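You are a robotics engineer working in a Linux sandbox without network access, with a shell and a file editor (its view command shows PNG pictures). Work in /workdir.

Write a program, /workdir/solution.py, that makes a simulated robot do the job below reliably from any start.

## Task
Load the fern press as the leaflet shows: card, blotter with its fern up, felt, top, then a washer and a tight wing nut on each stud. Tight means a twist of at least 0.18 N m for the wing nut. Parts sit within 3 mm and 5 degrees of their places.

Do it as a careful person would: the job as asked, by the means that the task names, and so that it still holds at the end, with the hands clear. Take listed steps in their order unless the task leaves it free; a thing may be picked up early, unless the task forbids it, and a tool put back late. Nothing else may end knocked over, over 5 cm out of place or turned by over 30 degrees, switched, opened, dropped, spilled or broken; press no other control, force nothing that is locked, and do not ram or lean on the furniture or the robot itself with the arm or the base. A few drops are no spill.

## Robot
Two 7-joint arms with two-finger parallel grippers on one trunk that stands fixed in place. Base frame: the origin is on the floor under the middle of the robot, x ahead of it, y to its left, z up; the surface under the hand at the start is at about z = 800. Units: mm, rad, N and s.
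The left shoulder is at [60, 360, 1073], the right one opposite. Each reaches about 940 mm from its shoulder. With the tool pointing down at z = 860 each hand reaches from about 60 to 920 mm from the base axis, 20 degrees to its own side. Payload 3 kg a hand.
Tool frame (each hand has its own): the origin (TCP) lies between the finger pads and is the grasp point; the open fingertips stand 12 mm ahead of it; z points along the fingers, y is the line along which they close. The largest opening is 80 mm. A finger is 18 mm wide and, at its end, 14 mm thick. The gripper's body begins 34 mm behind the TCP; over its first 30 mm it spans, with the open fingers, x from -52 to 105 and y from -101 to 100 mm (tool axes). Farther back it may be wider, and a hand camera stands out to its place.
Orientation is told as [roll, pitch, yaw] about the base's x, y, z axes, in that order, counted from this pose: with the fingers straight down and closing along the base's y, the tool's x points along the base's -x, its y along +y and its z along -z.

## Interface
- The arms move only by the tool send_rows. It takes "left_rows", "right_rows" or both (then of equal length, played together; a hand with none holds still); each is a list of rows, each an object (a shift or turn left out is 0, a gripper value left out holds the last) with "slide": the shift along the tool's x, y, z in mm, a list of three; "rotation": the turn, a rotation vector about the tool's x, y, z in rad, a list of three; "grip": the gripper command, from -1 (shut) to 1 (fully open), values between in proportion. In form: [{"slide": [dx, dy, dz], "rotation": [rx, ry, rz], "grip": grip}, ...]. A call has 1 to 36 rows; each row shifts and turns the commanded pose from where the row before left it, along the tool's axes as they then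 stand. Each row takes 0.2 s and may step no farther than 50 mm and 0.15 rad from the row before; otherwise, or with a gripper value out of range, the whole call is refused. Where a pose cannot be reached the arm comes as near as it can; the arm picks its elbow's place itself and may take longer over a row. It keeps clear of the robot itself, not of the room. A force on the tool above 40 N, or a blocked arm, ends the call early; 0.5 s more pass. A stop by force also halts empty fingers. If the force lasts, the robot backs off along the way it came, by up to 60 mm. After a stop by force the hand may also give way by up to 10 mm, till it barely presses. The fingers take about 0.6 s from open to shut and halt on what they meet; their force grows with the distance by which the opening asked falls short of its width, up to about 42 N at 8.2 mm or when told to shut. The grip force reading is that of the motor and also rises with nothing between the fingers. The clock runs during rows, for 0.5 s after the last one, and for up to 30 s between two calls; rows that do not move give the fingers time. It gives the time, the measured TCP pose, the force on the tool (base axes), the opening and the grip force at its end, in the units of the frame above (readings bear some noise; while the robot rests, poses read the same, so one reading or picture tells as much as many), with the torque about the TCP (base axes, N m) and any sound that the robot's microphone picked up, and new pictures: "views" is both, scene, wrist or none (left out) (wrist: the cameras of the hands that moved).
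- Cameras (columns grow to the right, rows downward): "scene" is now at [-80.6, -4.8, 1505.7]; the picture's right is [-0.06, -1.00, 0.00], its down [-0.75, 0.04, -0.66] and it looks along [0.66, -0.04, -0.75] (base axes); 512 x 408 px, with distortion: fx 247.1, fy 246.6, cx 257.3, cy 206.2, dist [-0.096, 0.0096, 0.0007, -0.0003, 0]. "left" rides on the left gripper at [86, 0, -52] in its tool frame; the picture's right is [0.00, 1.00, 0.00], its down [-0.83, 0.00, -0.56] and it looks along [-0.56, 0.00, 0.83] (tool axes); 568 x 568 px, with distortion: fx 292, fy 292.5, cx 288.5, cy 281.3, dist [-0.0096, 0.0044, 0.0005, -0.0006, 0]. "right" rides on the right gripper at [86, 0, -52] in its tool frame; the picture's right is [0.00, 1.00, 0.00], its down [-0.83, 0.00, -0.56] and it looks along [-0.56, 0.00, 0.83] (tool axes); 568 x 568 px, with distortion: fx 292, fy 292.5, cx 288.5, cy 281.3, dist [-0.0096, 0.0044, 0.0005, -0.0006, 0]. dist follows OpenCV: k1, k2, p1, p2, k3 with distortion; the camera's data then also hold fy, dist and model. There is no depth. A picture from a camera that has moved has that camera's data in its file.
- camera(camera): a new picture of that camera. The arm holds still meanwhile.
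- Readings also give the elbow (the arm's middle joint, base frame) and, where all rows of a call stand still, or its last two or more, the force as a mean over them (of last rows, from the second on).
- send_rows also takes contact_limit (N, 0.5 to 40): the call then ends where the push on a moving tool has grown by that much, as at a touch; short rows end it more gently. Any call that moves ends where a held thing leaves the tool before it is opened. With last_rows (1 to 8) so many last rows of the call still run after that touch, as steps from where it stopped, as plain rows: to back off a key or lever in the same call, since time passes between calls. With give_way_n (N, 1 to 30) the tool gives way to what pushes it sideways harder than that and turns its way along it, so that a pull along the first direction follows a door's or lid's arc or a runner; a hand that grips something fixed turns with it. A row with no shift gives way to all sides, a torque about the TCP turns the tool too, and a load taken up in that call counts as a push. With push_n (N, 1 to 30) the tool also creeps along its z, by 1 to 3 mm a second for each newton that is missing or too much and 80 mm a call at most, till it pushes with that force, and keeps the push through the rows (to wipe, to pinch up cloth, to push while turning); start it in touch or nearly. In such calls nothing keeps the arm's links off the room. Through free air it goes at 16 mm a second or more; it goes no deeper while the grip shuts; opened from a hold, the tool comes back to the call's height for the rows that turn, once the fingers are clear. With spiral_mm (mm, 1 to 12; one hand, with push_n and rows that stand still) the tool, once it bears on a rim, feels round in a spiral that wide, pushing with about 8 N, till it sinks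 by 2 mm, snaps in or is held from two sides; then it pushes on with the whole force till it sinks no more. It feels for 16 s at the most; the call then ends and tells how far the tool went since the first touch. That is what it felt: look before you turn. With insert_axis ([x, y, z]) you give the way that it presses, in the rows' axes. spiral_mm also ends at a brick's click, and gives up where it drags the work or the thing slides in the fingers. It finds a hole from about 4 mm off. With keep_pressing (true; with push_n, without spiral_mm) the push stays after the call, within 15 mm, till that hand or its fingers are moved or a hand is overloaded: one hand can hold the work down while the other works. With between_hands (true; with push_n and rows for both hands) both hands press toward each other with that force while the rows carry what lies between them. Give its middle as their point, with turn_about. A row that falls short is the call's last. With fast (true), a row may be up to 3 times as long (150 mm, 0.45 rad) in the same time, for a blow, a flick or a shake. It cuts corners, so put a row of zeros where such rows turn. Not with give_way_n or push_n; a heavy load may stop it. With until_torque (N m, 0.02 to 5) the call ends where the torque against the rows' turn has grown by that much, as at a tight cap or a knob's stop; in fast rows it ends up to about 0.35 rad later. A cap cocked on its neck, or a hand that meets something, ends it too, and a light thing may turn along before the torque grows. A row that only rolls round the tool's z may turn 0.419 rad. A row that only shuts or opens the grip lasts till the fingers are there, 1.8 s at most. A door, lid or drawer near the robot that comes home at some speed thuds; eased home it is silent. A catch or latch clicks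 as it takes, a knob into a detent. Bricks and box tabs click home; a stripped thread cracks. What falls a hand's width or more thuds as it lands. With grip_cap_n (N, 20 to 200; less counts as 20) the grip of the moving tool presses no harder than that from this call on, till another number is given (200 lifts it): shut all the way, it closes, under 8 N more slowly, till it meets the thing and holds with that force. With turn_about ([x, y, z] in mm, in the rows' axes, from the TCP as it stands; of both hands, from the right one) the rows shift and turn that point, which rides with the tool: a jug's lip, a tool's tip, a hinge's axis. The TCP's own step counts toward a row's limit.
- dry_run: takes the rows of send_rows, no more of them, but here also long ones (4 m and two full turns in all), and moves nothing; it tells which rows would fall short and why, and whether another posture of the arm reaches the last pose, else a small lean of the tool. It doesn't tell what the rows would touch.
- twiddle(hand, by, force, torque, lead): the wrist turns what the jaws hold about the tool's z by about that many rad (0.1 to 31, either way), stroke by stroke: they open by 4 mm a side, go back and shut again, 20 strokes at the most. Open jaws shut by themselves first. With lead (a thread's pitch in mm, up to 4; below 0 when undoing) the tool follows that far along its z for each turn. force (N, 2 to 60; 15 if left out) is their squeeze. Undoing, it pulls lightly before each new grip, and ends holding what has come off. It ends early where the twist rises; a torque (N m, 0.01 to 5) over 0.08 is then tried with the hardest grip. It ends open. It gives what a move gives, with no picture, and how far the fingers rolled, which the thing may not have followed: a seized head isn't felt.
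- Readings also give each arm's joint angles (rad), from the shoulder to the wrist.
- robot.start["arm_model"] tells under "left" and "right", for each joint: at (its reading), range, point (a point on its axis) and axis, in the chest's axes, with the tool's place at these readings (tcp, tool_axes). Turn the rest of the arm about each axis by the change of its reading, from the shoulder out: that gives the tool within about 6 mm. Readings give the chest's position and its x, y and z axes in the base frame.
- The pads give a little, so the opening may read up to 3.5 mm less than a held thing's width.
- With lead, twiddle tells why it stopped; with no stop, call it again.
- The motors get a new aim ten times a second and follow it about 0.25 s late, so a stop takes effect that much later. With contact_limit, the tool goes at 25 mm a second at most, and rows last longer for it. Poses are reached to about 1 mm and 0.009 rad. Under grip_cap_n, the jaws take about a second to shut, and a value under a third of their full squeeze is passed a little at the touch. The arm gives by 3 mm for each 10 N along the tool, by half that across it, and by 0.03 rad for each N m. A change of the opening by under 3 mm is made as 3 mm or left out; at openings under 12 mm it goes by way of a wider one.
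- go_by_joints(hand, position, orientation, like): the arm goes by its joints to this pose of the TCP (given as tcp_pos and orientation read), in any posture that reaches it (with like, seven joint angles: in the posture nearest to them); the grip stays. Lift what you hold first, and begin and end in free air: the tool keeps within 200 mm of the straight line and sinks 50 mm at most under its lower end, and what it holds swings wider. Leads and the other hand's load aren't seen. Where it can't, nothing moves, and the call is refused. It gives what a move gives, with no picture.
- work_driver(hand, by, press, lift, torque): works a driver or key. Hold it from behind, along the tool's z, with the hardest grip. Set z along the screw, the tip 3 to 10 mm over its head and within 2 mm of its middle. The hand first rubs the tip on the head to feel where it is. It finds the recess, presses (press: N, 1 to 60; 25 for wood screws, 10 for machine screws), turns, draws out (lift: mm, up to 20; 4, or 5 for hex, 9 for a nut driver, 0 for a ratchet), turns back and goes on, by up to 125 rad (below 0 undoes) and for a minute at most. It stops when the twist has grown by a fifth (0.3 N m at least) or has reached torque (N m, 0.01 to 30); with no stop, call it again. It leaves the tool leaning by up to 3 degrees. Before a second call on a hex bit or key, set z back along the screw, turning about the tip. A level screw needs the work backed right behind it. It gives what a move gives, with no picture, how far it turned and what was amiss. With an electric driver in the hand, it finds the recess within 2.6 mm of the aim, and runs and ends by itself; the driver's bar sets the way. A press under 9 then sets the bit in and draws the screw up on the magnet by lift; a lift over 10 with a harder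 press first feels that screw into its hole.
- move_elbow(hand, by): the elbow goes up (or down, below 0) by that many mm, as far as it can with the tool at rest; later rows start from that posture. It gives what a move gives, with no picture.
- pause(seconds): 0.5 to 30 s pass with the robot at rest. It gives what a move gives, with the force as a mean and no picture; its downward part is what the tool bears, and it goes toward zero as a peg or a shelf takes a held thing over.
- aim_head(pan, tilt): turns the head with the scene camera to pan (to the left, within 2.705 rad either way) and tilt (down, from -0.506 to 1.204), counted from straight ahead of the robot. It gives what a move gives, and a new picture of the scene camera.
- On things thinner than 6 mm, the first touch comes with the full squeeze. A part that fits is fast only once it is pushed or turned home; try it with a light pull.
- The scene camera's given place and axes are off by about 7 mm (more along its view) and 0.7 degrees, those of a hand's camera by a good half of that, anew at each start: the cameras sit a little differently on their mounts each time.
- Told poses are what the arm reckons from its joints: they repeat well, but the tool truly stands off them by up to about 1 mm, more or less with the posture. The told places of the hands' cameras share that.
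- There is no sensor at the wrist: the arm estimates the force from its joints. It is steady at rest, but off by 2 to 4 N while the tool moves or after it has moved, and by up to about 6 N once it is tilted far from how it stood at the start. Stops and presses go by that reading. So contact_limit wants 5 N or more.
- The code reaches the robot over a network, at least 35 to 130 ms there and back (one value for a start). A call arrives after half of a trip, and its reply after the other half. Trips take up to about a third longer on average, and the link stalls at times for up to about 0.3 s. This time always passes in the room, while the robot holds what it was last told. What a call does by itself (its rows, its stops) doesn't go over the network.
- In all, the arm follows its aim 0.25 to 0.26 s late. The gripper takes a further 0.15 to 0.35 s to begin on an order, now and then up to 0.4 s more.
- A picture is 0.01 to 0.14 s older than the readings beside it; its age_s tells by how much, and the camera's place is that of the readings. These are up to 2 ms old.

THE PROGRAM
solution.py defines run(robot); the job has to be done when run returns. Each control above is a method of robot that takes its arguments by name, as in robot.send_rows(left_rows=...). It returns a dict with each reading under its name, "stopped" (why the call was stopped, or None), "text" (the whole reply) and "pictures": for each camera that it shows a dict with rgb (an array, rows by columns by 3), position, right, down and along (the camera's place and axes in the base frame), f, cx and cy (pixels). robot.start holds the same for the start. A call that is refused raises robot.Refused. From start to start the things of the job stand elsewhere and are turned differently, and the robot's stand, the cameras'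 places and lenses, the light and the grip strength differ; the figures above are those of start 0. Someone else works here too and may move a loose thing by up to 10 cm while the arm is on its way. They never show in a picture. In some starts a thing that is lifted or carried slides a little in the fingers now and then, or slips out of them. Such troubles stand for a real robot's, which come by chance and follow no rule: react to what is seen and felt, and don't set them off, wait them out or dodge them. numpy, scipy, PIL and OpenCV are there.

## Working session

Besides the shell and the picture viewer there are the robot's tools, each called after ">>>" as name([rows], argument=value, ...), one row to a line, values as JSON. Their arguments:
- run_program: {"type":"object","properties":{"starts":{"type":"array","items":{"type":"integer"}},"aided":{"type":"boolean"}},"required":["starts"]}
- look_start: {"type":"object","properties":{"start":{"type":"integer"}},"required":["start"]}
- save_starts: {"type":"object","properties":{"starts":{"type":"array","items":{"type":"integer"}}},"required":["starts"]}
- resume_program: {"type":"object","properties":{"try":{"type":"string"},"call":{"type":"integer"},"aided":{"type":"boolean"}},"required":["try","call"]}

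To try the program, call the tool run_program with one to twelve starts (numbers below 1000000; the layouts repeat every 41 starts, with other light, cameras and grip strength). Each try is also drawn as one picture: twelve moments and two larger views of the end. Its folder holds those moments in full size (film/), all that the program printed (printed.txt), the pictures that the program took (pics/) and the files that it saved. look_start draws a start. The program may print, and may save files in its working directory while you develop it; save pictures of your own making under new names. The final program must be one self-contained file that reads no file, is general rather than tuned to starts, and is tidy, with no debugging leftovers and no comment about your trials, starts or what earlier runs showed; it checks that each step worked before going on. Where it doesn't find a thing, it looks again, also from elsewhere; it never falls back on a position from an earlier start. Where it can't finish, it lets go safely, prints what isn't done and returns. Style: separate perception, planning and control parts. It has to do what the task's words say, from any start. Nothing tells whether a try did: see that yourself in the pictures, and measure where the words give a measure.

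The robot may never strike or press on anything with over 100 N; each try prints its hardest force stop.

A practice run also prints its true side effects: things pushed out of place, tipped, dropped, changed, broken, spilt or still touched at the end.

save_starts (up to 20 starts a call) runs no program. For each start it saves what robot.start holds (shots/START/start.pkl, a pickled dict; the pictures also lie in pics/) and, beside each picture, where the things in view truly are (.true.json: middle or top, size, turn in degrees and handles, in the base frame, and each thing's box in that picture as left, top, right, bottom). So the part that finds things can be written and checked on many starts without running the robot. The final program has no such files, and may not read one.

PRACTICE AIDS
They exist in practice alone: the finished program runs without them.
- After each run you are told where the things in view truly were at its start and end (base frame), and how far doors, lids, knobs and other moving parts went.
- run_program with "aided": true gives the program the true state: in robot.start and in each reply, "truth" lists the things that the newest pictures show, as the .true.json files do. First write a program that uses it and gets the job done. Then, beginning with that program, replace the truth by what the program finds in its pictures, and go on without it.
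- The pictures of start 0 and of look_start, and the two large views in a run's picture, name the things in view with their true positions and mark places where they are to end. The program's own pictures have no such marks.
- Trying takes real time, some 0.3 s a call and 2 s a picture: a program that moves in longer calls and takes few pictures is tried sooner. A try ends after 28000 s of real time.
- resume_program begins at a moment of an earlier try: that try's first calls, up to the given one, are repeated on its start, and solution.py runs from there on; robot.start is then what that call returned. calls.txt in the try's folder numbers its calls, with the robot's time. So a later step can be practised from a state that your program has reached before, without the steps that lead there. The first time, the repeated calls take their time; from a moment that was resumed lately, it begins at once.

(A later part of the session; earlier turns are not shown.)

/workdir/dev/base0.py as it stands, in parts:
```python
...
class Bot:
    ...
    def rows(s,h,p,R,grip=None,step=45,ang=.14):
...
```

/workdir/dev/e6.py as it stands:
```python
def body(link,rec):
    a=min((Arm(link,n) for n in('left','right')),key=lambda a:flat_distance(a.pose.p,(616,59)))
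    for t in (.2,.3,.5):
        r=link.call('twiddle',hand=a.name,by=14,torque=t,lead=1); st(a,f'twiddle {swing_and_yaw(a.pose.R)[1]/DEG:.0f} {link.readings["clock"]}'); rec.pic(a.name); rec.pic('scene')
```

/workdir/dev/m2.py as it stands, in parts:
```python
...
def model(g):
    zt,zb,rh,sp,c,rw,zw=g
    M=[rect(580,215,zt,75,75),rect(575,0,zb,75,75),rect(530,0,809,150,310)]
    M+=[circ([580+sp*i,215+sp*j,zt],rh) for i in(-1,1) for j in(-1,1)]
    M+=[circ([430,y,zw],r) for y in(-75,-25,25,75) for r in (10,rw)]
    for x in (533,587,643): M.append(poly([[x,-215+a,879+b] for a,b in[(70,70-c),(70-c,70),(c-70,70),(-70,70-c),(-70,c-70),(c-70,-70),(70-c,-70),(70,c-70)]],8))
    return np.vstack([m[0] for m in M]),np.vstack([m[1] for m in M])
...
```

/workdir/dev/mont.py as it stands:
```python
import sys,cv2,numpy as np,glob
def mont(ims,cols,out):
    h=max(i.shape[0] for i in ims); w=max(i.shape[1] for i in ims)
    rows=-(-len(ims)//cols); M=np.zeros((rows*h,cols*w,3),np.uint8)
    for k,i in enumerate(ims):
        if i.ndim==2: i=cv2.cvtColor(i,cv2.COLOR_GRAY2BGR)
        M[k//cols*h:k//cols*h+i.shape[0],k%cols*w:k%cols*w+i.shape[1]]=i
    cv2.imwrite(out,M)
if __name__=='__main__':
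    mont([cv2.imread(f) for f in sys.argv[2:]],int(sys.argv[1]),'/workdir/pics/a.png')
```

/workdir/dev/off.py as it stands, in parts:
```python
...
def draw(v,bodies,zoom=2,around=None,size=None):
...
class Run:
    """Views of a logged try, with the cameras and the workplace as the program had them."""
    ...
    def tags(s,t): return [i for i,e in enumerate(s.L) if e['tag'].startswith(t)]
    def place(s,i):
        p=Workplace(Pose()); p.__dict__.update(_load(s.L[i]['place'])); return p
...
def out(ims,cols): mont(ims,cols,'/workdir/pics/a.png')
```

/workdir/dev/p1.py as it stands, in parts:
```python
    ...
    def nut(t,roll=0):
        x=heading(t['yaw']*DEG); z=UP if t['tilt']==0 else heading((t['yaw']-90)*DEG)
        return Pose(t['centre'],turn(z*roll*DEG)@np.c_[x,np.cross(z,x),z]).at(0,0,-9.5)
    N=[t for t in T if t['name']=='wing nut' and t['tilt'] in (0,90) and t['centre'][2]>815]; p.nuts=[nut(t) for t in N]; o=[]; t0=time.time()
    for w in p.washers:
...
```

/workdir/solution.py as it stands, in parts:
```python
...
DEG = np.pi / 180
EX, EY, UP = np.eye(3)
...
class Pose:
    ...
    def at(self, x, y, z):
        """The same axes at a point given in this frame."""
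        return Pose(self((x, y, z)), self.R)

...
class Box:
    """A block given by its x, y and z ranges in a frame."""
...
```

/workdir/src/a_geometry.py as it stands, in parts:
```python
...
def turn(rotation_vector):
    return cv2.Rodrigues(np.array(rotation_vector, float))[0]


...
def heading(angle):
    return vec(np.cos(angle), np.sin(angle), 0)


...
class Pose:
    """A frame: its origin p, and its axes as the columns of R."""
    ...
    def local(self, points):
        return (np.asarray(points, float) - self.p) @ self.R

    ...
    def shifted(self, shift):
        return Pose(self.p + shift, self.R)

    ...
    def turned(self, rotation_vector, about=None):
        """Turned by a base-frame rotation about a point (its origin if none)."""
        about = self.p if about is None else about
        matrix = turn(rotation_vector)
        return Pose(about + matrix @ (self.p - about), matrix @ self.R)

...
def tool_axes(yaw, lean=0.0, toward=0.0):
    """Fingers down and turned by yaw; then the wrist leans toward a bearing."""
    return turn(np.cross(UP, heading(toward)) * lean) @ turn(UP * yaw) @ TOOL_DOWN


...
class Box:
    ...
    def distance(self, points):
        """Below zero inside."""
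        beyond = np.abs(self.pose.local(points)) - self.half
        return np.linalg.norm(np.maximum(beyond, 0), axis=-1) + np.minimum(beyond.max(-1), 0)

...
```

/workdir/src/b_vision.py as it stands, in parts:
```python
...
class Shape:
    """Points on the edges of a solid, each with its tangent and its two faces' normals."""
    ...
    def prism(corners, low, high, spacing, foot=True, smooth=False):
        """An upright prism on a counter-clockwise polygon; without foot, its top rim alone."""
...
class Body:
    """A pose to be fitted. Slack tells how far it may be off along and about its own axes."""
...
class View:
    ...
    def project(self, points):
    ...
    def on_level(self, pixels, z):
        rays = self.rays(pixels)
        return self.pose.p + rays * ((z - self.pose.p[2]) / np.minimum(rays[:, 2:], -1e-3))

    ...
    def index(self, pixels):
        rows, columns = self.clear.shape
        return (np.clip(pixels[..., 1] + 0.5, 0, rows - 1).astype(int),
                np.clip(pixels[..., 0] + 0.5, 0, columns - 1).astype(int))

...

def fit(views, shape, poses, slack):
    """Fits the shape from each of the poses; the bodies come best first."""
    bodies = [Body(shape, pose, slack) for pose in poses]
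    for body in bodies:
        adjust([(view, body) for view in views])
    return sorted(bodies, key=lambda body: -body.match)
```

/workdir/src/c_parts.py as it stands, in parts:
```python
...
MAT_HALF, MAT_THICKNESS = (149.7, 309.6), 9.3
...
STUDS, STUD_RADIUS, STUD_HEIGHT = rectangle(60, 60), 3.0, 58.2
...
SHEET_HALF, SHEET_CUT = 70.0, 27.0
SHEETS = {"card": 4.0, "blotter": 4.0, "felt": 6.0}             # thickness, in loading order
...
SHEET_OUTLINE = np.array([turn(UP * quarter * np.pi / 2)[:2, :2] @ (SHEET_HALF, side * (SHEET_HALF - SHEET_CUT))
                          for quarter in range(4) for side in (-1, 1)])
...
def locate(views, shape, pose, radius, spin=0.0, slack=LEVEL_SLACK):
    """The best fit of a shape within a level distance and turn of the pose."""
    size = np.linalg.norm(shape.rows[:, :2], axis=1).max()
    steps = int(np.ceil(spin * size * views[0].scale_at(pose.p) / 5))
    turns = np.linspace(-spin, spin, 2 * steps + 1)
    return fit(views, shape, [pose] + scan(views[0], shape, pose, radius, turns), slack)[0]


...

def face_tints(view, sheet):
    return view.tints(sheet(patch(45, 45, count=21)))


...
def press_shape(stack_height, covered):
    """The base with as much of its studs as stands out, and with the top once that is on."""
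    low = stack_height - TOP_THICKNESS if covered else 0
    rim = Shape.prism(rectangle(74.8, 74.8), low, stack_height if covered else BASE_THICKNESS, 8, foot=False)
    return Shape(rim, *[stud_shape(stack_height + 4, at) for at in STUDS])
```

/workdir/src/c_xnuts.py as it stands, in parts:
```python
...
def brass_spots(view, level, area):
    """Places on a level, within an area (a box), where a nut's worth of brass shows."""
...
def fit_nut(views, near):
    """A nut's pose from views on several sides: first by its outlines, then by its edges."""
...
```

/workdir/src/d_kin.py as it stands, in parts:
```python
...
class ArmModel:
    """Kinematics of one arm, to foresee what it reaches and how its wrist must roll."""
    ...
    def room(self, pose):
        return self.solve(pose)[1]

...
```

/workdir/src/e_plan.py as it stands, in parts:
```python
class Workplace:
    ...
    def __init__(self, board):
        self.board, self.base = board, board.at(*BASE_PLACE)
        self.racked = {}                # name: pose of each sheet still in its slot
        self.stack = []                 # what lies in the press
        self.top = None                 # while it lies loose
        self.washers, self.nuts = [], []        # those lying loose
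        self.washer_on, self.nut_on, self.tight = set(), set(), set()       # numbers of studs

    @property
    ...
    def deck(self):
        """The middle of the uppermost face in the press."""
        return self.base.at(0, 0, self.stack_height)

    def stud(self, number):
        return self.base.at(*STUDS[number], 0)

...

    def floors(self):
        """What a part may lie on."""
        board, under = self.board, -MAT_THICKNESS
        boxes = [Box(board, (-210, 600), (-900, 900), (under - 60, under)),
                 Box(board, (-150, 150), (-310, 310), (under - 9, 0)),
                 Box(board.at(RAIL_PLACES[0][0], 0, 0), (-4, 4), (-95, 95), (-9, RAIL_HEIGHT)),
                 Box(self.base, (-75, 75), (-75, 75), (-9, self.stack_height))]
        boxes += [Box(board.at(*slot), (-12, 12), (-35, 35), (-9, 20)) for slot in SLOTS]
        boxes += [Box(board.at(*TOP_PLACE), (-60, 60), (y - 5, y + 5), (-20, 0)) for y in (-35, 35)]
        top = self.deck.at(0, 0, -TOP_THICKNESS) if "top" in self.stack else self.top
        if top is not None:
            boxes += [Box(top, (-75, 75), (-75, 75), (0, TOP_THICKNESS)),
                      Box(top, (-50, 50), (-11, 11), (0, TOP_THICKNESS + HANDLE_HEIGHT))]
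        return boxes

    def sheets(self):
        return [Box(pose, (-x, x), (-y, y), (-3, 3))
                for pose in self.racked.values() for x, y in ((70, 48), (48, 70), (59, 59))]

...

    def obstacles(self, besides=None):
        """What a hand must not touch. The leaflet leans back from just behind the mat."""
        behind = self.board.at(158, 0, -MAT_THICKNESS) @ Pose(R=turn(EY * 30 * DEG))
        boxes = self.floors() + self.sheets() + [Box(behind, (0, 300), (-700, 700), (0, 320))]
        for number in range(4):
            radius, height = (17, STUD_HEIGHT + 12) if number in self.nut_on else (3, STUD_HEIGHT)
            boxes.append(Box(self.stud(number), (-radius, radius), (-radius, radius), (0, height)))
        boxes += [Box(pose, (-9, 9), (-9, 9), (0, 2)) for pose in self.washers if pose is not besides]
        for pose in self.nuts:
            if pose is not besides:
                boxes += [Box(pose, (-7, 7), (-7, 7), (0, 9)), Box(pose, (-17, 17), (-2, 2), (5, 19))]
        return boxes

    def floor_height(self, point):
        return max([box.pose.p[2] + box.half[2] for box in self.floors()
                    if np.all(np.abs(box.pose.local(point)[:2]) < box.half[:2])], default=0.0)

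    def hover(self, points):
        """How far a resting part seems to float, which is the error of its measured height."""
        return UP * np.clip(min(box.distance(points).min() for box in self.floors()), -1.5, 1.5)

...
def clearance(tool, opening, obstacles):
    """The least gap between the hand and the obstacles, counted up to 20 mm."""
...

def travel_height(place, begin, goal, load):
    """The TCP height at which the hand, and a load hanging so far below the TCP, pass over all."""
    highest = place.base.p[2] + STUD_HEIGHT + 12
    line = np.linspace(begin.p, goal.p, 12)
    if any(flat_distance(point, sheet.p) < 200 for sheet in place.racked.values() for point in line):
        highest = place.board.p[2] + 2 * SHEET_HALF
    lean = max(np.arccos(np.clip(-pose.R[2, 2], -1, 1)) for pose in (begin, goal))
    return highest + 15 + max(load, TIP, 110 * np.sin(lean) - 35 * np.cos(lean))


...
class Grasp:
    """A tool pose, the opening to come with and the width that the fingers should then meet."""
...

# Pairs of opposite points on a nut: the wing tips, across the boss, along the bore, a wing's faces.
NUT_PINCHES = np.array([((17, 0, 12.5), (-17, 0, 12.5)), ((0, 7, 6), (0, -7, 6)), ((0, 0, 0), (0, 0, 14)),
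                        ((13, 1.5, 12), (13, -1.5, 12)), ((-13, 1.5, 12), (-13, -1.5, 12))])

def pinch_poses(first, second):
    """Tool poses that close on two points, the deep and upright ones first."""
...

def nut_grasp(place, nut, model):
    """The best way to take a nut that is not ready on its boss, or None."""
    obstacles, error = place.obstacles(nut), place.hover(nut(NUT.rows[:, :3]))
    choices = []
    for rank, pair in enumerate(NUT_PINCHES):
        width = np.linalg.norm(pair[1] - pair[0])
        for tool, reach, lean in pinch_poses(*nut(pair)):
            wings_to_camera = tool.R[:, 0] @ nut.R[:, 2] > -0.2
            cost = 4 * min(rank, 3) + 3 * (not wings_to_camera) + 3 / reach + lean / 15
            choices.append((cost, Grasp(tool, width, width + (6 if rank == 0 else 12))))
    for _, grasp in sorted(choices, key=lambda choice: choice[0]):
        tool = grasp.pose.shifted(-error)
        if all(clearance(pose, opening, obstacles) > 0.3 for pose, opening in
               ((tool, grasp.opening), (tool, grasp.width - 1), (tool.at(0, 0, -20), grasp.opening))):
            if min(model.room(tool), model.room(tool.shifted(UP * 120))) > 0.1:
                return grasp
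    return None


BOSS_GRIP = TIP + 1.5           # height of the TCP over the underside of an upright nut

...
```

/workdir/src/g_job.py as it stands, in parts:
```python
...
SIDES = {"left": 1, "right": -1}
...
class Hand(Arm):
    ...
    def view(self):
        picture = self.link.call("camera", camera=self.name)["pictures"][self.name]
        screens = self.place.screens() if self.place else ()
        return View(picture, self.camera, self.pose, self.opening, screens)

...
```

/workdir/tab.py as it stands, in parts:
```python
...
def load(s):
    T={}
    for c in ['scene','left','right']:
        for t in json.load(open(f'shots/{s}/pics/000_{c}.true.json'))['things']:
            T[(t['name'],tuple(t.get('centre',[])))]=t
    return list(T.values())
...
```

```bash
cd /workdir; cat > /tmp/a.py <<'E'
import sys; sys.path.insert(0,'/workdir/dev')
from off import *
import tab
st=pickle.load(open('shots/0/start.pkl','rb'))
for h in SIDES:
    m=ArmModel(st,h); print(m.low,m.high,m.sense)
for s in (16,26,39,24,13,10,14,37,40):
    T=tab.load(s); c=[t for t in T if t['name']=='fern blotter'][0]['centre']; B=Pose((c[0]-5,c[1]+215,809.3))
    print(s,B.p[:2],[(tuple(B.local(t['centre']).astype(int).tolist()),t['yaw'],t['tilt']) for t in T if t['name']=='wing nut'])
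print(set(t['name'] for s in range(41) for t in tab.load(s)))
E
python3 /tmp/a.py; cat runs/023_start0/printed.txt | head; cut -c1-150 runs/023_start0/out.txt | head -70
```

```text
[-2.86 -1.73 -2.86  0.1  -2.86 -0.58 -3.65] [2.86 1.73 2.86 3.04 2.86 3.12 2.08] -1.0
[-2.86 -1.73 -2.86  0.1  -2.86 -0.58 -3.65] [2.86 1.73 2.86 3.04 2.86 3.12 2.08] 1.0
16 [530.  50.] [((-144, -9, 6), -87.0, 90), ((53, 104, 6), -140.0, 90), ((-158, -322, -2), 48.0, 90), ((-38, -160, 6), 107.0, 90)]
26 [630.   0.] [((-87, 119, 6), 143.0, 90), ((-156, 103, -1), 37.0, 81), ((-132, -221, 6), -94.0, 90), ((-157, -174, -1), 162.0, 83)]
39 [ 630. -100.] [((42, 101, 6), -172.0, 90), ((-6, 97, 6), -172.0, 90), ((-137, -165, 6), 159.0, 90), ((-58, -164, 6), -158.0, 90)]
24 [580.   0.] [((-113, 122, 6), 7.0, 90), ((-60, 79, 6), 71.0, 90), ((-147, -174, 6), -122.0, 90), ((-150, -254, 6), -142.0, 90)]
13 [580. -50.] [((-17, 103, 6), 163.0, 90), ((-140, 19, 6), -34.0, 90), ((-134, -252, 6), -44.0, 90), ((-51, -228, 6), -158.0, 90)]
10 [ 580. -100.] [((-95, 109, 6), -8.0, 90), ((-142, 69, 6), -41.0, 90), ((-77, -219, 6), 173.0, 90)]
14 [530.  50.] [((-90, 113, 6), 149.0, 90), ((-162, -74, -3), -113.0, 118), ((-52, -168, 6), -60.0, 90), ((-149, -186, 6), 172.0, 90)]
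37 [ 430. -150.] [((-112, 123, 6), 116.0, 90), ((-158, -52, -2), 100.0, 87), ((-129, -148, 6), -60.0, 90), ((-30, -186, 6), -122.0, 90)]
40 [480.   0.] [((-100, 260, 8), -120.0, 0), ((-134, -41, 6), 94.0, 90), ((-85, -177, 6), -63.0, 90), ((-55, -257, 6), 58.0, 90)]
{'blue felt pad', 'wing nut', 'fern press leaflet', 'press base', 'fern blotter', 'washer', 'dish of linseed oil', 'fern press board', 'sharpener button', 'blunt pencil', 'paint dish', 'rinsing jar', 'brown backing card', 'hair dryer switch', 'press top'}
20s #12   [4] press base 0.00 [575.3   0.7 808.6] yaw 0.4 tilt 0.0
40s #22   [8] press base 0.00 [574.3  -0.2 809. ] yaw 0.0 tilt 0.0
40s #22   [8] press base 0.84 [574.5   0.1 809.4] yaw -0.0 tilt 0.0
48s #30   [12] card 0.89 [ 645.  -215.4  879.8] yaw 125.9 tilt 90.1
50s #32   [13] card 0.91 [ 644.9 -215.3  880. ] yaw 122.5 tilt 90.1
66s #39   [15] held card 0.88 [583.    0.7 919.1] yaw -0.7 tilt 33.4
66s #39   [15] press base 0.86 [574.4   1.8 809.5] yaw 0.2 tilt 0.0
68s #41   [16] held card 0.80 [582.2   2.2 873.5] yaw 0.2 tilt 32.9
68s #41   [16] press base 0.81 [574.4   1.7 809.6] yaw 0.1 tilt 0.0
83s #49   [17] press base 0.90 [574.5  -0.4 809.8] yaw -0.0 tilt 0.0
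83s #49   [17] laid card 0.75 [572.5  -0.3 827.9] yaw 0.2 tilt 0.0
83s #49 laid card [-2.   0.1  0. ]
90s #55   [18] press base 0.88 [574.6  -0.  809.5] yaw -0.0 tilt 0.0
90s #55   [18] laid card 0.81 [574.6  -0.6 827.6] yaw -0.2 tilt 0.0
90s #55 laid card [ 0.  -0.6  0. ]
93s #57   [19] blotter 0.95 [ 535.  -215.4  879.4] yaw 60.9 tilt 90.0
99s #59   [20] blotter 0.95 [ 534.7 -215.4  880. ] yaw 61.2 tilt 89.9
110s #66   [22] held blotter 0.89 [584.4   2.7 924.5] yaw -0.1 tilt 33.6
110s #66   [22] press base 0.84 [574.5   1.6 809.5] yaw 0.1 tilt 0.0
112s #68   [23] held blotter 0.88 [582.9   0.9 877.1] yaw 0.1 tilt 33.0
112s #68   [23] press base 0.75 [574.2   1.3 809. ] yaw -0.1 tilt 0.0
127s #76   [24] press base 0.78 [574.8  -0.3 809.5] yaw -0.1 tilt 0.0
127s #76   [24] laid blotter 0.52 [573.    0.9 831.6] yaw -0.4 tilt 0.0
127s #76 load_sheet: the laid blotter is not where it was looked for
Traceback (most recent call last):
  File "solution.py", line 1218, in run
    self.attempt(self.load_sheet, name, tries=2)
    ~~~~~~~~~~~~^^^^^^^^^^^^^^^^^^^^^^^^^^^^^^^^
  File "solution.py", line 1000, in attempt
    return step(*arguments)
  File "solution.py", line 1063, in load_sheet
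    self.pick_sheet(name)
    ~~~~~~~~~~~~~~~^^^^^^
  File "solution.py", line 1069, in pick_sheet
    view = self.view_racked(hand, place.racked[name])
                                  ~~~~~~~~~~~~^^^^^^
KeyError: 'blotter'
142s #87 left [array([-162.,  114.,    7.]), array([-100.,  170.,    7.])]
182s #110 right [array([ -29., -214.,    7.])]
193s #116 END real 334 cpu 11 pictures 44
```

```bash
cd /workdir; cat > /tmp/a.py <<'E'
import sys; sys.path.insert(0,'/workdir/dev')
from off import *
import tab, collections
D=collections.defaultdict(list); few=[]
for s in range(41):
    T=tab.load(s); c=[t for t in T if t['name']=='fern blotter'][0]['centre']; B=Pose((c[0]-5,c[1]+215,809.3))
    if sum(t['name']=='wing nut' for t in T)<4: few.append(s)
    for t in T:
        if t['name'] in ('dish of linseed oil', 'sharpener button', 'blunt pencil', 'paint dish', 'rinsing jar','hair dryer switch'): D[t['name']].append((s,*B.local(t['centre']).astype(int).tolist())); sz=t.get('size'); D[t['name']+' size']=sz
for k,v in D.items(): print(k,v)
print(few)
ims=[cv2.resize(cv2.imread(glob.glob(f'shots/{s}/pics/*scene.png')[0]),None,fx=1.2,fy=1.2) for s in (10,16,26,40)]
out(ims,2)
E
python3 /tmp/a.py
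```

```text
paint dish [(3, 420, -200, 1), (3, 430, -295, 1), (32, 430, -295, 1), (32, 420, -200, 1), (32, 420, -390, 1)]
paint dish size [86.0, 82.0, 22.0]
dish of linseed oil [(3, 410, -80, 1), (38, 410, -80, 1)]
dish of linseed oil size [86.0, 82.0, 22.0]
blunt pencil [(5, 234, -540, -6), (16, 234, -540, -6), (32, 234, -540, -6), (38, 234, -540, -6)]
blunt pencil size [165.0, 8.0, 7.0]
rinsing jar [(5, 140, -620, 40), (11, 140, -620, 40), (14, 140, -620, 40), (16, 140, -620, 40), (35, 140, -620, 40), (38, 140, -620, 40)]
rinsing jar size [80.0, 76.0, 100.0]
hair dryer switch [(8, 388, 563, 41), (28, 388, 562, 41)]
hair dryer switch size None
sharpener button [(32, 418, -540, 109)]
sharpener button size None
[0, 7, 8, 9, 10, 12, 15, 21, 22, 31, 33, 38]
```

View /workdir/pics/a.png

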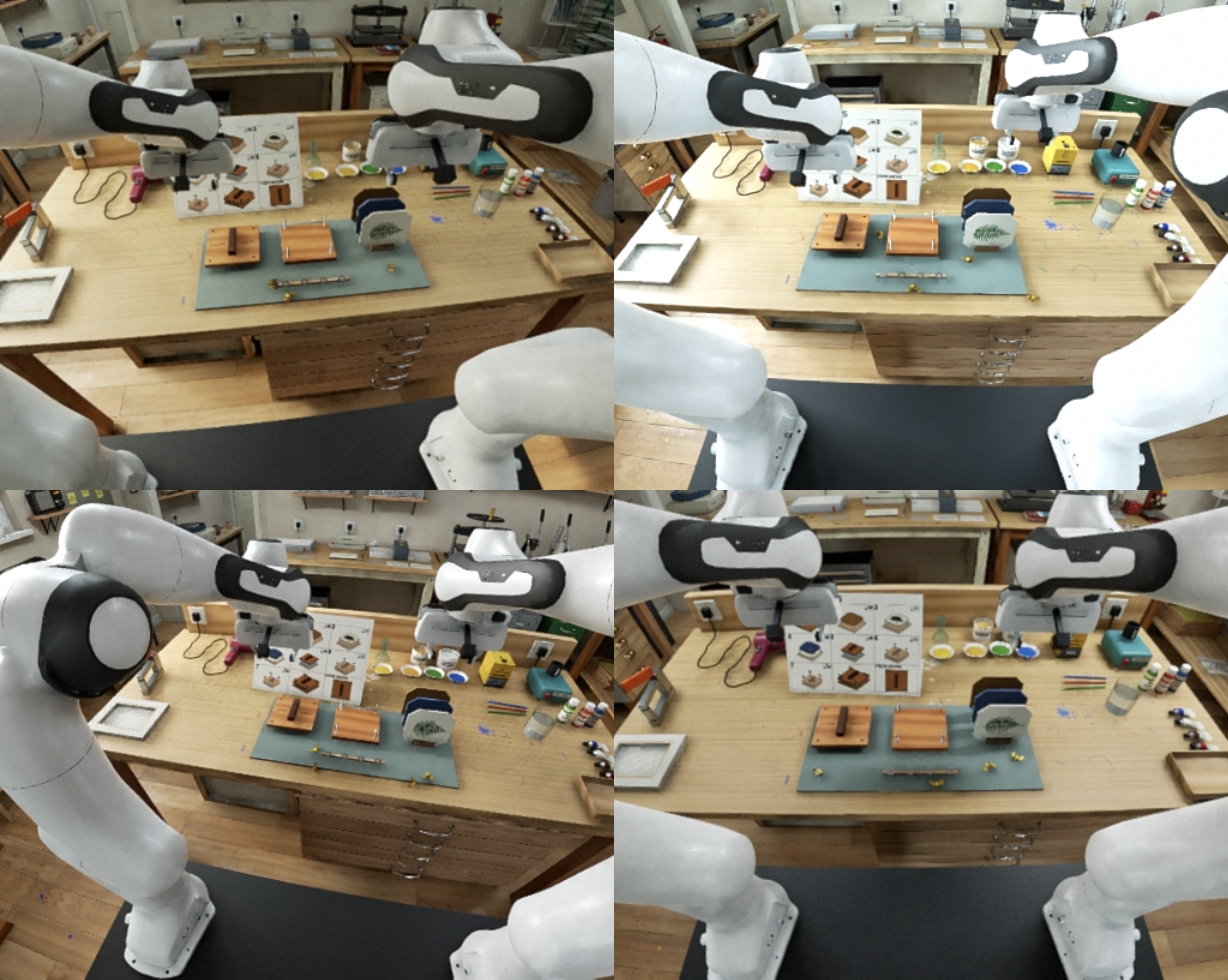

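```bash
cd /workdir; grep -E " (left|right) \[" runs/02[23]*/out.txt | sed 's/array//g' | cut -c1-140; cat > /tmp/a.py <<'E'
import sys; sys.path.insert(0,'/workdir/dev')
from off import *
ims=[]
for r in sorted(glob.glob('runs/02[23]*')):
    R=Run(r[5:]); I=R.tags('_after'); o=[]
    for i in I:
        v=R[i]; p=R.place(i); area=Box(p.board,(-205,200),(-400,400),(0,1))
        S=brass_spots(v,p.board.p[2]+7,area); o.append([tuple(p.board.local(s)[:2].astype(int).tolist()) for s in S])
    print(r); 
    for x in o[:2]+o[3:4]+o[5:7]+o[8:9]: print('    ',*x)
    if r.endswith(('start0','start12')): ims+=[R[i].e['pic']['rgb'][...,::-1] for i in (I[0],I[6],I[8])]
out(ims,3)
E
python3 /tmp/a.py
```

```text
runs/022_start14/out.txt:0s #115 left [([-91., 110.,   3.])]
runs/022_start14/out.txt:0s #132 right [([-163.,  -76.,    3.]), ([-150., -194.,    4.]), ([ -50., -172.,    5.])]
runs/022_start4/out.txt:0s #243 left [([-85., 117.,   6.])]
runs/022_start4/out.txt:0s #260 right [([-145.,  -88.,    5.]), ([-126., -133.,    5.]), ([ -71., -222.,    5.])]
runs/023_start0/out.txt:142s #87 left [([-162.,  114.,    7.]), ([-100.,  170.,    7.])]
runs/023_start0/out.txt:182s #110 right [([ -29., -214.,    7.])]
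runs/023_start12/out.txt:102s #60 left [([-161.,   31.,    6.]), ([-145.,   95.,    6.])]
runs/023_start12/out.txt:144s #83 right [([-147., -237.,    6.])]
runs/023_start16/out.txt:192s #114 left [([-143.,   -9.,    6.]), ([ 55., 105.,   6.])]
runs/023_start16/out.txt:231s #137 right [([-142.,   -9.,    6.]), ([ -39., -159.,    6.]), ([-162., -317.,    6.])]
runs/023_start19/out.txt:411s #273 left [([-100.,  171.,    7.]), ([-104.,  255.,    7.])]
runs/023_start19/out.txt:450s #296 right [([ -60., -201.,    7.]), ([  86., -127.,    7.])]
runs/023_start23/out.txt:388s #266 left [([-103.,  255.,    6.]), ([-66., 116.,   6.])]
runs/023_start23/out.txt:426s #289 right [([-102., -211.,    6.]), ([-160., -307.,    6.])]
runs/023_start3/out.txt:393s #266 left [([-160.,  136.,    6.]), ([-104.,  253.,    6.])]
runs/023_start3/out.txt:431s #289 right [([-132., -163.,    6.]), ([ -61., -218.,    6.])]
runs/023_start30/out.txt:198s #116 left [([-105.,  255.,    6.]), ([-59., 125.,   6.])]
runs/023_start30/out.txt:236s #139 right [([-148., -183.,    6.]), ([ -94., -225.,    6.])]
runs/023_start32/out.txt:99s #60 left [([-151.,   -4.,    7.]), ([-105.,  252.,    7.])]
runs/023_start32/out.txt:138s #83 right [([-144.,   -6.,    7.]), ([-125., -202.,    7.])]
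runs/023_start37/out.txt:87s #52 left [([-110.,  121.,    6.])]
runs/023_start39/out.txt:372s #247 left [([ 12., 101.,   6.])]
runs/023_start39/out.txt:397s #264 right [([-141., -161.,    6.]), ([ -61., -162.,    6.])]
runs/022_start14
     (-52, -168) (-92, 108) (-164, -68)
     (-91, 110)
     (-149, -189) (-89, 110)
     (-50, -170) (-163, -75) (-149, -191) (-88, 104)
     (-50, -171) (-151, -189) (-163, -84)
     (-146, -191) (-86, 101) (-49, -170) (-148, -90)
runs/022_start4
     (-85, 114) (-130, -131) (-148, -82)
     (-85, 112)
     (-85, 114) (-68, -227) (-125, -134)
     (-145, -86) (-85, 117) (-125, -131) (-71, -221)
     (-68, -224) (-125, -137) (-146, -88)
     (-145, -86) (-124, -136) (-83, 106) (-68, -224)
runs/023_start0
     (-161, 114) (-100, 168) (-26, -203)
     (-161, 120) (-100, 170)
     (148, -236) (-29, -217) (-100, 171) (-149, 125)
     (-28, -214) (-161, 108) (-103, 161)
     (-28, -214)
     (146, -241) (-31, -217) (-100, 164)
runs/023_start12
     (-159, 30) (-146, 93)
     (-146, 95) (-159, 35)
     (-146, 95) (160, -200) (-150, -254) (-138, -218)
     (-147, -233) (-159, 26) (-146, 89)
     (-147, -236)
     (-147, -238) (160, -226) (-150, 116)
runs/023_start16
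     (54, 103) (-39, -155) (-141, -9)
     (54, 103)
     (55, 102) (-153, -297)
     (-38, -158) (-141, -8)
     (-41, -159) (-162, -315) (-139, -9)
     (-38, -161)
runs/023_start19
     (-99, 170) (-60, -197) (-101, 257)
     (-99, 170) (-99, 260)
     (-57, -205) (-98, 171) (-98, 261)
     (86, -128) (-62, -199) (-102, 164)
     (84, -128) (-60, -200)
     (-101, 257) (-57, -199) (-99, 165) (84, -130)
runs/023_start23
     (-65, 114) (-101, 257)
     (-65, 116) (-100, 260)
     (-67, 113) (-100, -211) (-98, 260)
     (-100, -212) (-67, 114)
     (-160, -305) (-101, -212)
     (-101, 258) (-100, -212)
runs/023_start3
     (-158, 136) (-103, 253)
     (-158, 141) (-101, 258)
     (-133, -159) (-60, -215) (-151, 142) (-98, 260)
     (-62, -216) (-157, 132) (-134, -161)
     (-134, -163) (-62, -218)
     (-133, -165) (-59, -219) (-101, 253) (-153, 138)
runs/023_start30
     (-58, 125) (-103, 257)
     (-58, 123) (-101, 260)
     (-146, -184) (-89, -224) (-57, 128) (-98, 261)
     (-92, -224) (-58, 123) (-148, -182)
     (-92, -227) (-149, -182)
     (-100, 252) (-91, -227) (-146, -184) (-59, 128)
runs/023_start32
     (-149, -5) (-105, 252)
     (-101, 258) (-150, 3)
     (-123, -195) (-99, 259)
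     (-123, -201) (-147, -8)
     (-125, -200) (-158, -321)
     (-123, -201) (-101, 255)
runs/023_start37
     (-28, -186) (-161, -44) (-128, -143) (-112, 121)
     (-113, 123)
     (-127, -141) (-110, 124) (-28, -192)
     (-29, -188) (-128, -146) (-161, -53) (-114, 118)
runs/023_start39
     (-59, -161) (21, 102)
     (-6, 98) (41, 102)
     (-140, -163) (-60, -163) (-8, 101) (40, 104)
     (-59, -163) (-140, -163) (-11, 96)
     (-141, -161) (-59, -163)
     (-59, -163) (-138, -161)
```

View /workdir/pics/a.png

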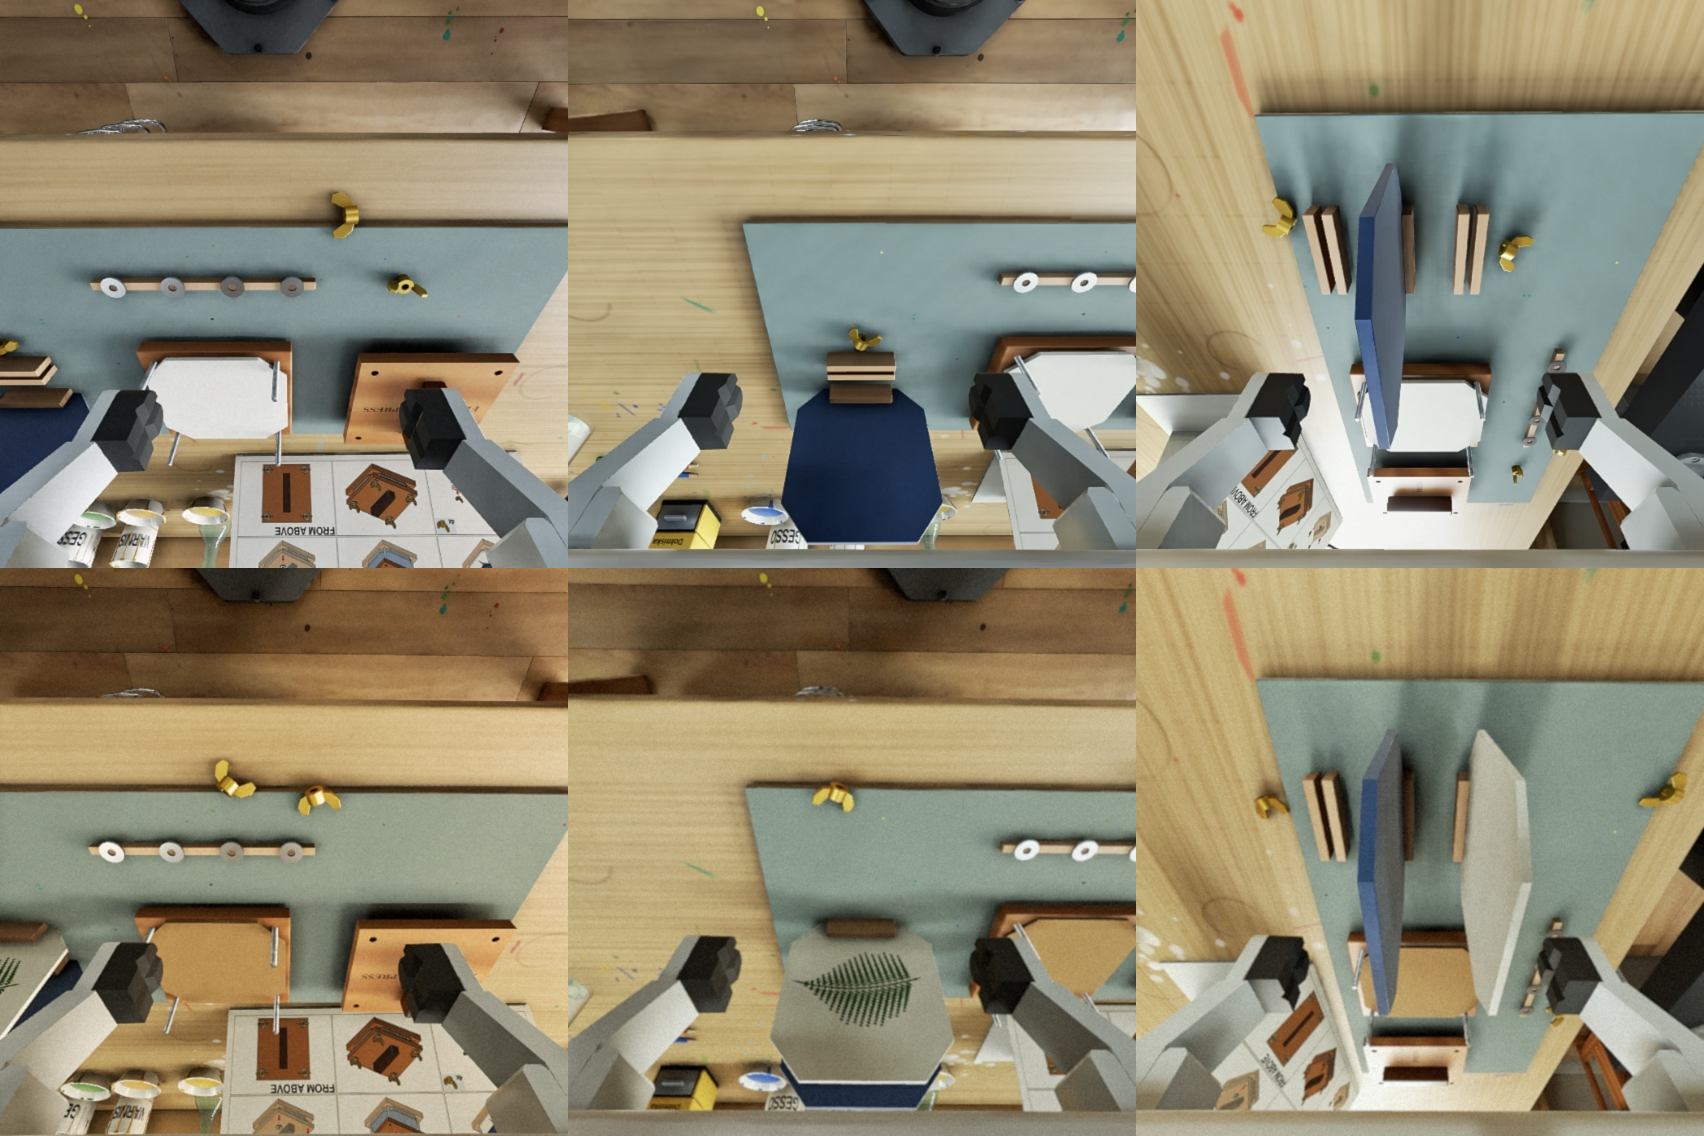

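```bash
cd /workdir
python3 - <<'E'
import re
def sub(f,a,b,n=1):
    s=open(f).read(); assert a in s,(f,a); open(f,'w').write(s.replace(a,b,n))
# vision
sub('src/b_vision.py','''def fit(views, shape, poses, slack):
    """Fits the shape from each of the poses; the bodies come best first."""
    bodies = [Body(shape, pose, slack) for pose in poses]''','''def fit(views, shape, poses, slack, in_front=False):
    """Fits the shape from each of the poses; the bodies come best first."""
    bodies = [Body(shape, pose, slack, in_front) for pose in poses]''')
sub('src/c_parts.py','''def face_tints(''','''def find_laid_sheet(view, name, deck):
    """A sheet lies flat between the studs, or hangs with one side on two of them."""
    half = SHEETS[name] / 2
    rim, seat = Shape.prism(SHEET_OUTLINE, 0, half, 7, foot=False), deck.at(0, 0, half)
    flat = locate([view], rim, seat, 6, 0, (6, 6, 3, 0, 0, 0.08))
    flat.pose = Pose(view.on_level(view.project(flat.pose.p), seat.p[2])[0], flat.pose.R)
    sides = [heading(deck.yaw + quarter * np.pi / 2) for quarter in range(4)]
    hung = [locate([view], rim, seat.turned(np.cross(side, UP) * slope * DEG, deck.p - side * SHEET_HALF),
                   14, 0, (6, 6, 2, 0.04, 0.04, 0.08))
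            for side in sides for slope in (7, 11, 15, 19) if flat.match < 0.8]
    return max([flat] + hung, key=lambda body: body.match + 0.1 * (body is flat))


def face_tints(''')
# planning
sub('src/e_plan.py','''        self.washer_on, self.nut_on, self.tight = set(), set(), set()       # numbers of studs
''','''        self.washer_on, self.tight = set(), set()       # numbers of studs
        self.nut_on = {}                # number of a stud: pose of its nut
''')
sub('src/e_plan.py','''    def floors(self):''','''    def outward(self, side):
        """The yaw at which a hand's camera points away from the other hand."""
        return self.base.yaw - side * np.pi / 2

    def floors(self):''')
s=open('src/e_plan.py').read()
a=s.index('    def obstacles('); b=s.index('    def floor_height')
s=s[:a]+'''    def backdrop(self):
        """The leaflet leans back from just behind the mat's left half; other things stand farther off."""
        leaflet = self.board.at(158, 0, -MAT_THICKNESS) @ Pose(R=turn(EY * 30 * DEG))
        return [Box(leaflet, (0, 300), (-30, 700), (0, 320)), Box(self.board, (340, 700), (-700, 700), (0, 300))]

    def obstacles(self, besides=None):
        """What a hand must not touch."""
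        boxes = self.floors() + self.sheets() + self.backdrop()
        boxes += [Box(self.stud(number), (-3, 3), (-3, 3), (0, STUD_HEIGHT)) for number in range(4)]
        boxes += [Box(pose, (-9, 9), (-9, 9), (0, 2)) for pose in self.washers if pose is not besides]
        for pose in self.nuts + list(self.nut_on.values()):
            if pose is not besides:
                boxes += [Box(pose, (-7, 7), (-7, 7), (0, 9)), Box(pose, (-17, 17), (-2, 2), (5, 19))]
        return boxes

'''+s[b:]
s=s.replace('''def travel_height(''','''def viewpoints(place, point, side):
    """Three poses at a point, a quarter turn apart, drawn back from the leaflet where need be."""
    for back in range(0, 100, 20):
        poses = [Pose(point - back * place.board.R[:, 0], tool_axes(place.outward(side) + quarter * np.pi / 2))
                 for quarter in (-1, 0, 1)]
        if clearance(poses[1], 80, place.backdrop()) > 12:
            break
    return poses


def travel_height(''')
a=s.index('def nut_grasp('); b=s.index('BOSS_GRIP =')
s=s[:a]+'''def rough_pinches(nut):
    """Level pairs of points on either side of a nut, whichever way it lies."""
    middle, points = nut(NUT_MIDDLE), nut(NUT.rows[:, :3])
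    for angle in np.arange(0, 180, 15) * DEG:
        extent = (points - middle) @ heading(angle)
        yield middle + np.outer((extent.min(), extent.max()), heading(angle))


def nut_grasp(place, nut, model):
    """The best way to take a nut that is not ready on its boss, or None."""
    obstacles, error = place.obstacles(nut), place.hover(nut(NUT.rows[:, :3]))
    obstacles.sort(key=lambda box: box.distance(nut.p))
    choices = []
    for rank, pair in enumerate([*nut(NUT_PINCHES), *rough_pinches(nut)]):
        width = np.linalg.norm(pair[1] - pair[0])
        for tool, reach, lean in pinch_poses(*pair):
            wings_to_camera = tool.R[:, 0] @ nut.R[:, 2] > -0.2
            cost = 4 * min(rank, 3) + 3 * (not wings_to_camera) + 3 / reach + lean / 15
            choices.append((cost, Grasp(tool, width, width + (6 if width > 18 else 12))))
    for _, grasp in sorted(choices, key=lambda choice: choice[0]):
        tool = grasp.pose.shifted(-error)
        if all(clearance(pose, opening, obstacles) > 0.3 for pose, opening in
               ((tool, grasp.opening), (tool, grasp.width - 1), (tool.at(0, 0, -20), grasp.opening))):
            if min(model.room(tool), model.room(tool.shifted(UP * 120))) > 0.1:
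                return grasp
    return None


'''+s[b:]
s=s.replace('''# Pairs of opposite points on a nut: the wing tips, across the boss, along the bore, a wing's faces.
NUT_PINCHES = np.array([((17, 0, 12.5), (-17, 0, 12.5)), ((0, 7, 6), (0, -7, 6)), ((0, 0, 0), (0, 0, 14)),
                        ((13, 1.5, 12), (13, -1.5, 12)), ((-13, 1.5, 12), (-13, -1.5, 12))])''','''# Pairs of opposite points on a nut: the wing tips, across the boss, along the bore.
NUT_PINCHES = np.array([((17, 0, 12.5), (-17, 0, 12.5)), ((0, 7, 6), (0, -7, 6)), ((0, 0, 0), (0, 0, 14))])''')
open('src/e_plan.py','w').write(s)
E
sed -i "s/^    N=\[t for t in T if t\['name'\]=='wing nut' and t\['tilt'\] in (0,90) and t\['centre'\]\[2\]>815\]/&/" dev/p1.py; python3 dev/p1.py | grep -E "X|\?|NO|hold|^(10|13|14|16|24|26|37|39) "
cat > /tmp/a.py <<'E'
import sys; sys.path.insert(0,'/workdir/dev')
from off import *
for r in sorted(glob.glob('runs/02[23]*')):
    R=Run(r[5:]); o=[]
    for i in R.tags('square_sheet'):
        v=R[i]; p=R.place(i); name=list(SHEETS)[len(p.stack)]
        b=locate([v],press_shape(p.stack_height,False),p.base,8,.05,(6,6,.5,0,0,.08)); p.base=b.pose
        s=find_laid_sheet(v,name,p.deck); o.append(f"{name[0]} {s.match:.2f} {p.deck.local(s.pose.p)[:2].round(1)} t{s.pose.tilt/DEG:.0f}")
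    print(r[5:],*o,sep=' | ')
E
python3 /tmp/a.py
```

```text
10 d-70 f180 f180 d70 Sll@[-95 109] 2s
13 d-60 f180 f180 d70 2s
14 d-60 f180 f180 d70 lll@[-90 113] Sll@[-149 -186] 2s
16 d-60 f180 f180 d70 ll30l30@[ 53 104] 2s
24 d-60 f180 f180 d70 Sll@[-113  122] 2s
26 d-60 f180 f180 d70 lll@[-87 119] 1s
37 d-60 f180 f0 d60 l14l14l14@[-112  123] ll23l23@[-129 -148] 6s
39 d-60 f180 f180 d70 XXX@[ 42 101] SXX@[-6 97] SlS@[-137 -165] 4s
022_start14
022_start4
023_start0 | c 0.87 [-1.   0.7] t0 | c 0.82 [ 0.5 -0. ] t0 | b 0.96 [-2.6  0.4] t0
023_start12 | c 0.79 [-1.   1.5] t0
023_start16 | c 0.91 [-1.2  0.4] t0 | c 0.87 [ 0.3 -0.2] t0 | b 1.00 [-2.   0.2] t0 | b 1.00 [-1.7  0.3] t0 | f 0.99 [-6.6  1.5] t16
023_start19 | c 0.85 [-1.8  0.2] t0 | c 0.93 [0.6 0.6] t0 | b 0.96 [-1.5  0.1] t0 | b 1.00 [ 0.8 -0.1] t0 | f 0.91 [-3.1 -0.1] t0 | f 0.93 [0.7 0.2] t0
023_start23 | c 0.94 [-1.3  0.4] t0 | c 0.88 [-0.5  0.3] t0 | b 0.96 [-1.9 -0. ] t0 | b 1.00 [-0.3  0. ] t0 | f 0.96 [-2.1 -0.1] t0 | f 0.99 [0.2 0.7] t0
023_start3 | c 0.84 [-1.4  0.2] t0 | c 0.91 [1.  0.2] t0 | b 0.94 [-1.9  0.1] t0 | b 1.00 [0.4 0. ] t0 | f 0.93 [-2.1 -0. ] t0 | f 0.87 [-0.6  0.2] t0
023_start30 | c 0.85 [-1.9  0.1] t0 | c 0.91 [ 0.3 -0. ] t0 | b 0.90 [-1.9  0.1] t0 | b 1.00 [0.3 0.4] t0 | f 0.85 [-3.9  1.6] t12
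023_start32 | c 0.82 [-1.4  0.6] t0
023_start37
023_start39 | c 0.97 [-1.1  1. ] t0 | c 0.90 [0.9 1. ] t0 | b 0.97 [2.5 0.4] t0 | f 0.93 [-2.1  0.3] t0 | f 0.96 [0.2 0.1] t0
```

```bash
cd /workdir; cat > /tmp/a.py <<'E'
import sys; sys.path.insert(0,'/workdir/dev')
from off import *
R=Run('023_start39'); I=R.tags('nut')[:3]; V=[R[i] for i in I]; p=R.place(I[0]); p.washers=[]; p.nut_on={}
st=pickle.load(open('shots/39/start.pkl','rb')); m=ArmModel(st,'left')
B=[fit_nut(V,p.board((x,y,7))) for x,y in ((-6,97),(42,101))]; p.nuts=[b.pose for b in B]
for b in B:
    t=time.time(); g=nut_grasp(p,b.pose,m); print(b.match,p.board.local(b.pose.p),b.pose.R[:,0],b.pose.R[:,2],g and (g.width,g.pose.R),time.time()-t)
out([draw(v,B,3,p.board((18,100,7)),(500,500)) for v in V],3)
E
python3 /tmp/a.py
```

```text
0.7878787878787878 [-6.45 91.82  5.88] [-0.94 -0.15 -0.29] [-0.16  0.99  0.02] (np.float64(32.96931381673908), array([[-0.25,  0.97,  0.07],
       [ 0.93,  0.26, -0.25],
       [-0.26,  0.  , -0.97]])) 0.19245314598083496
0.7852112676056338 [41.63 95.68  5.58] [-0.95 -0.12 -0.29] [-0.12  0.99 -0.01] None 0.45914387702941895
```

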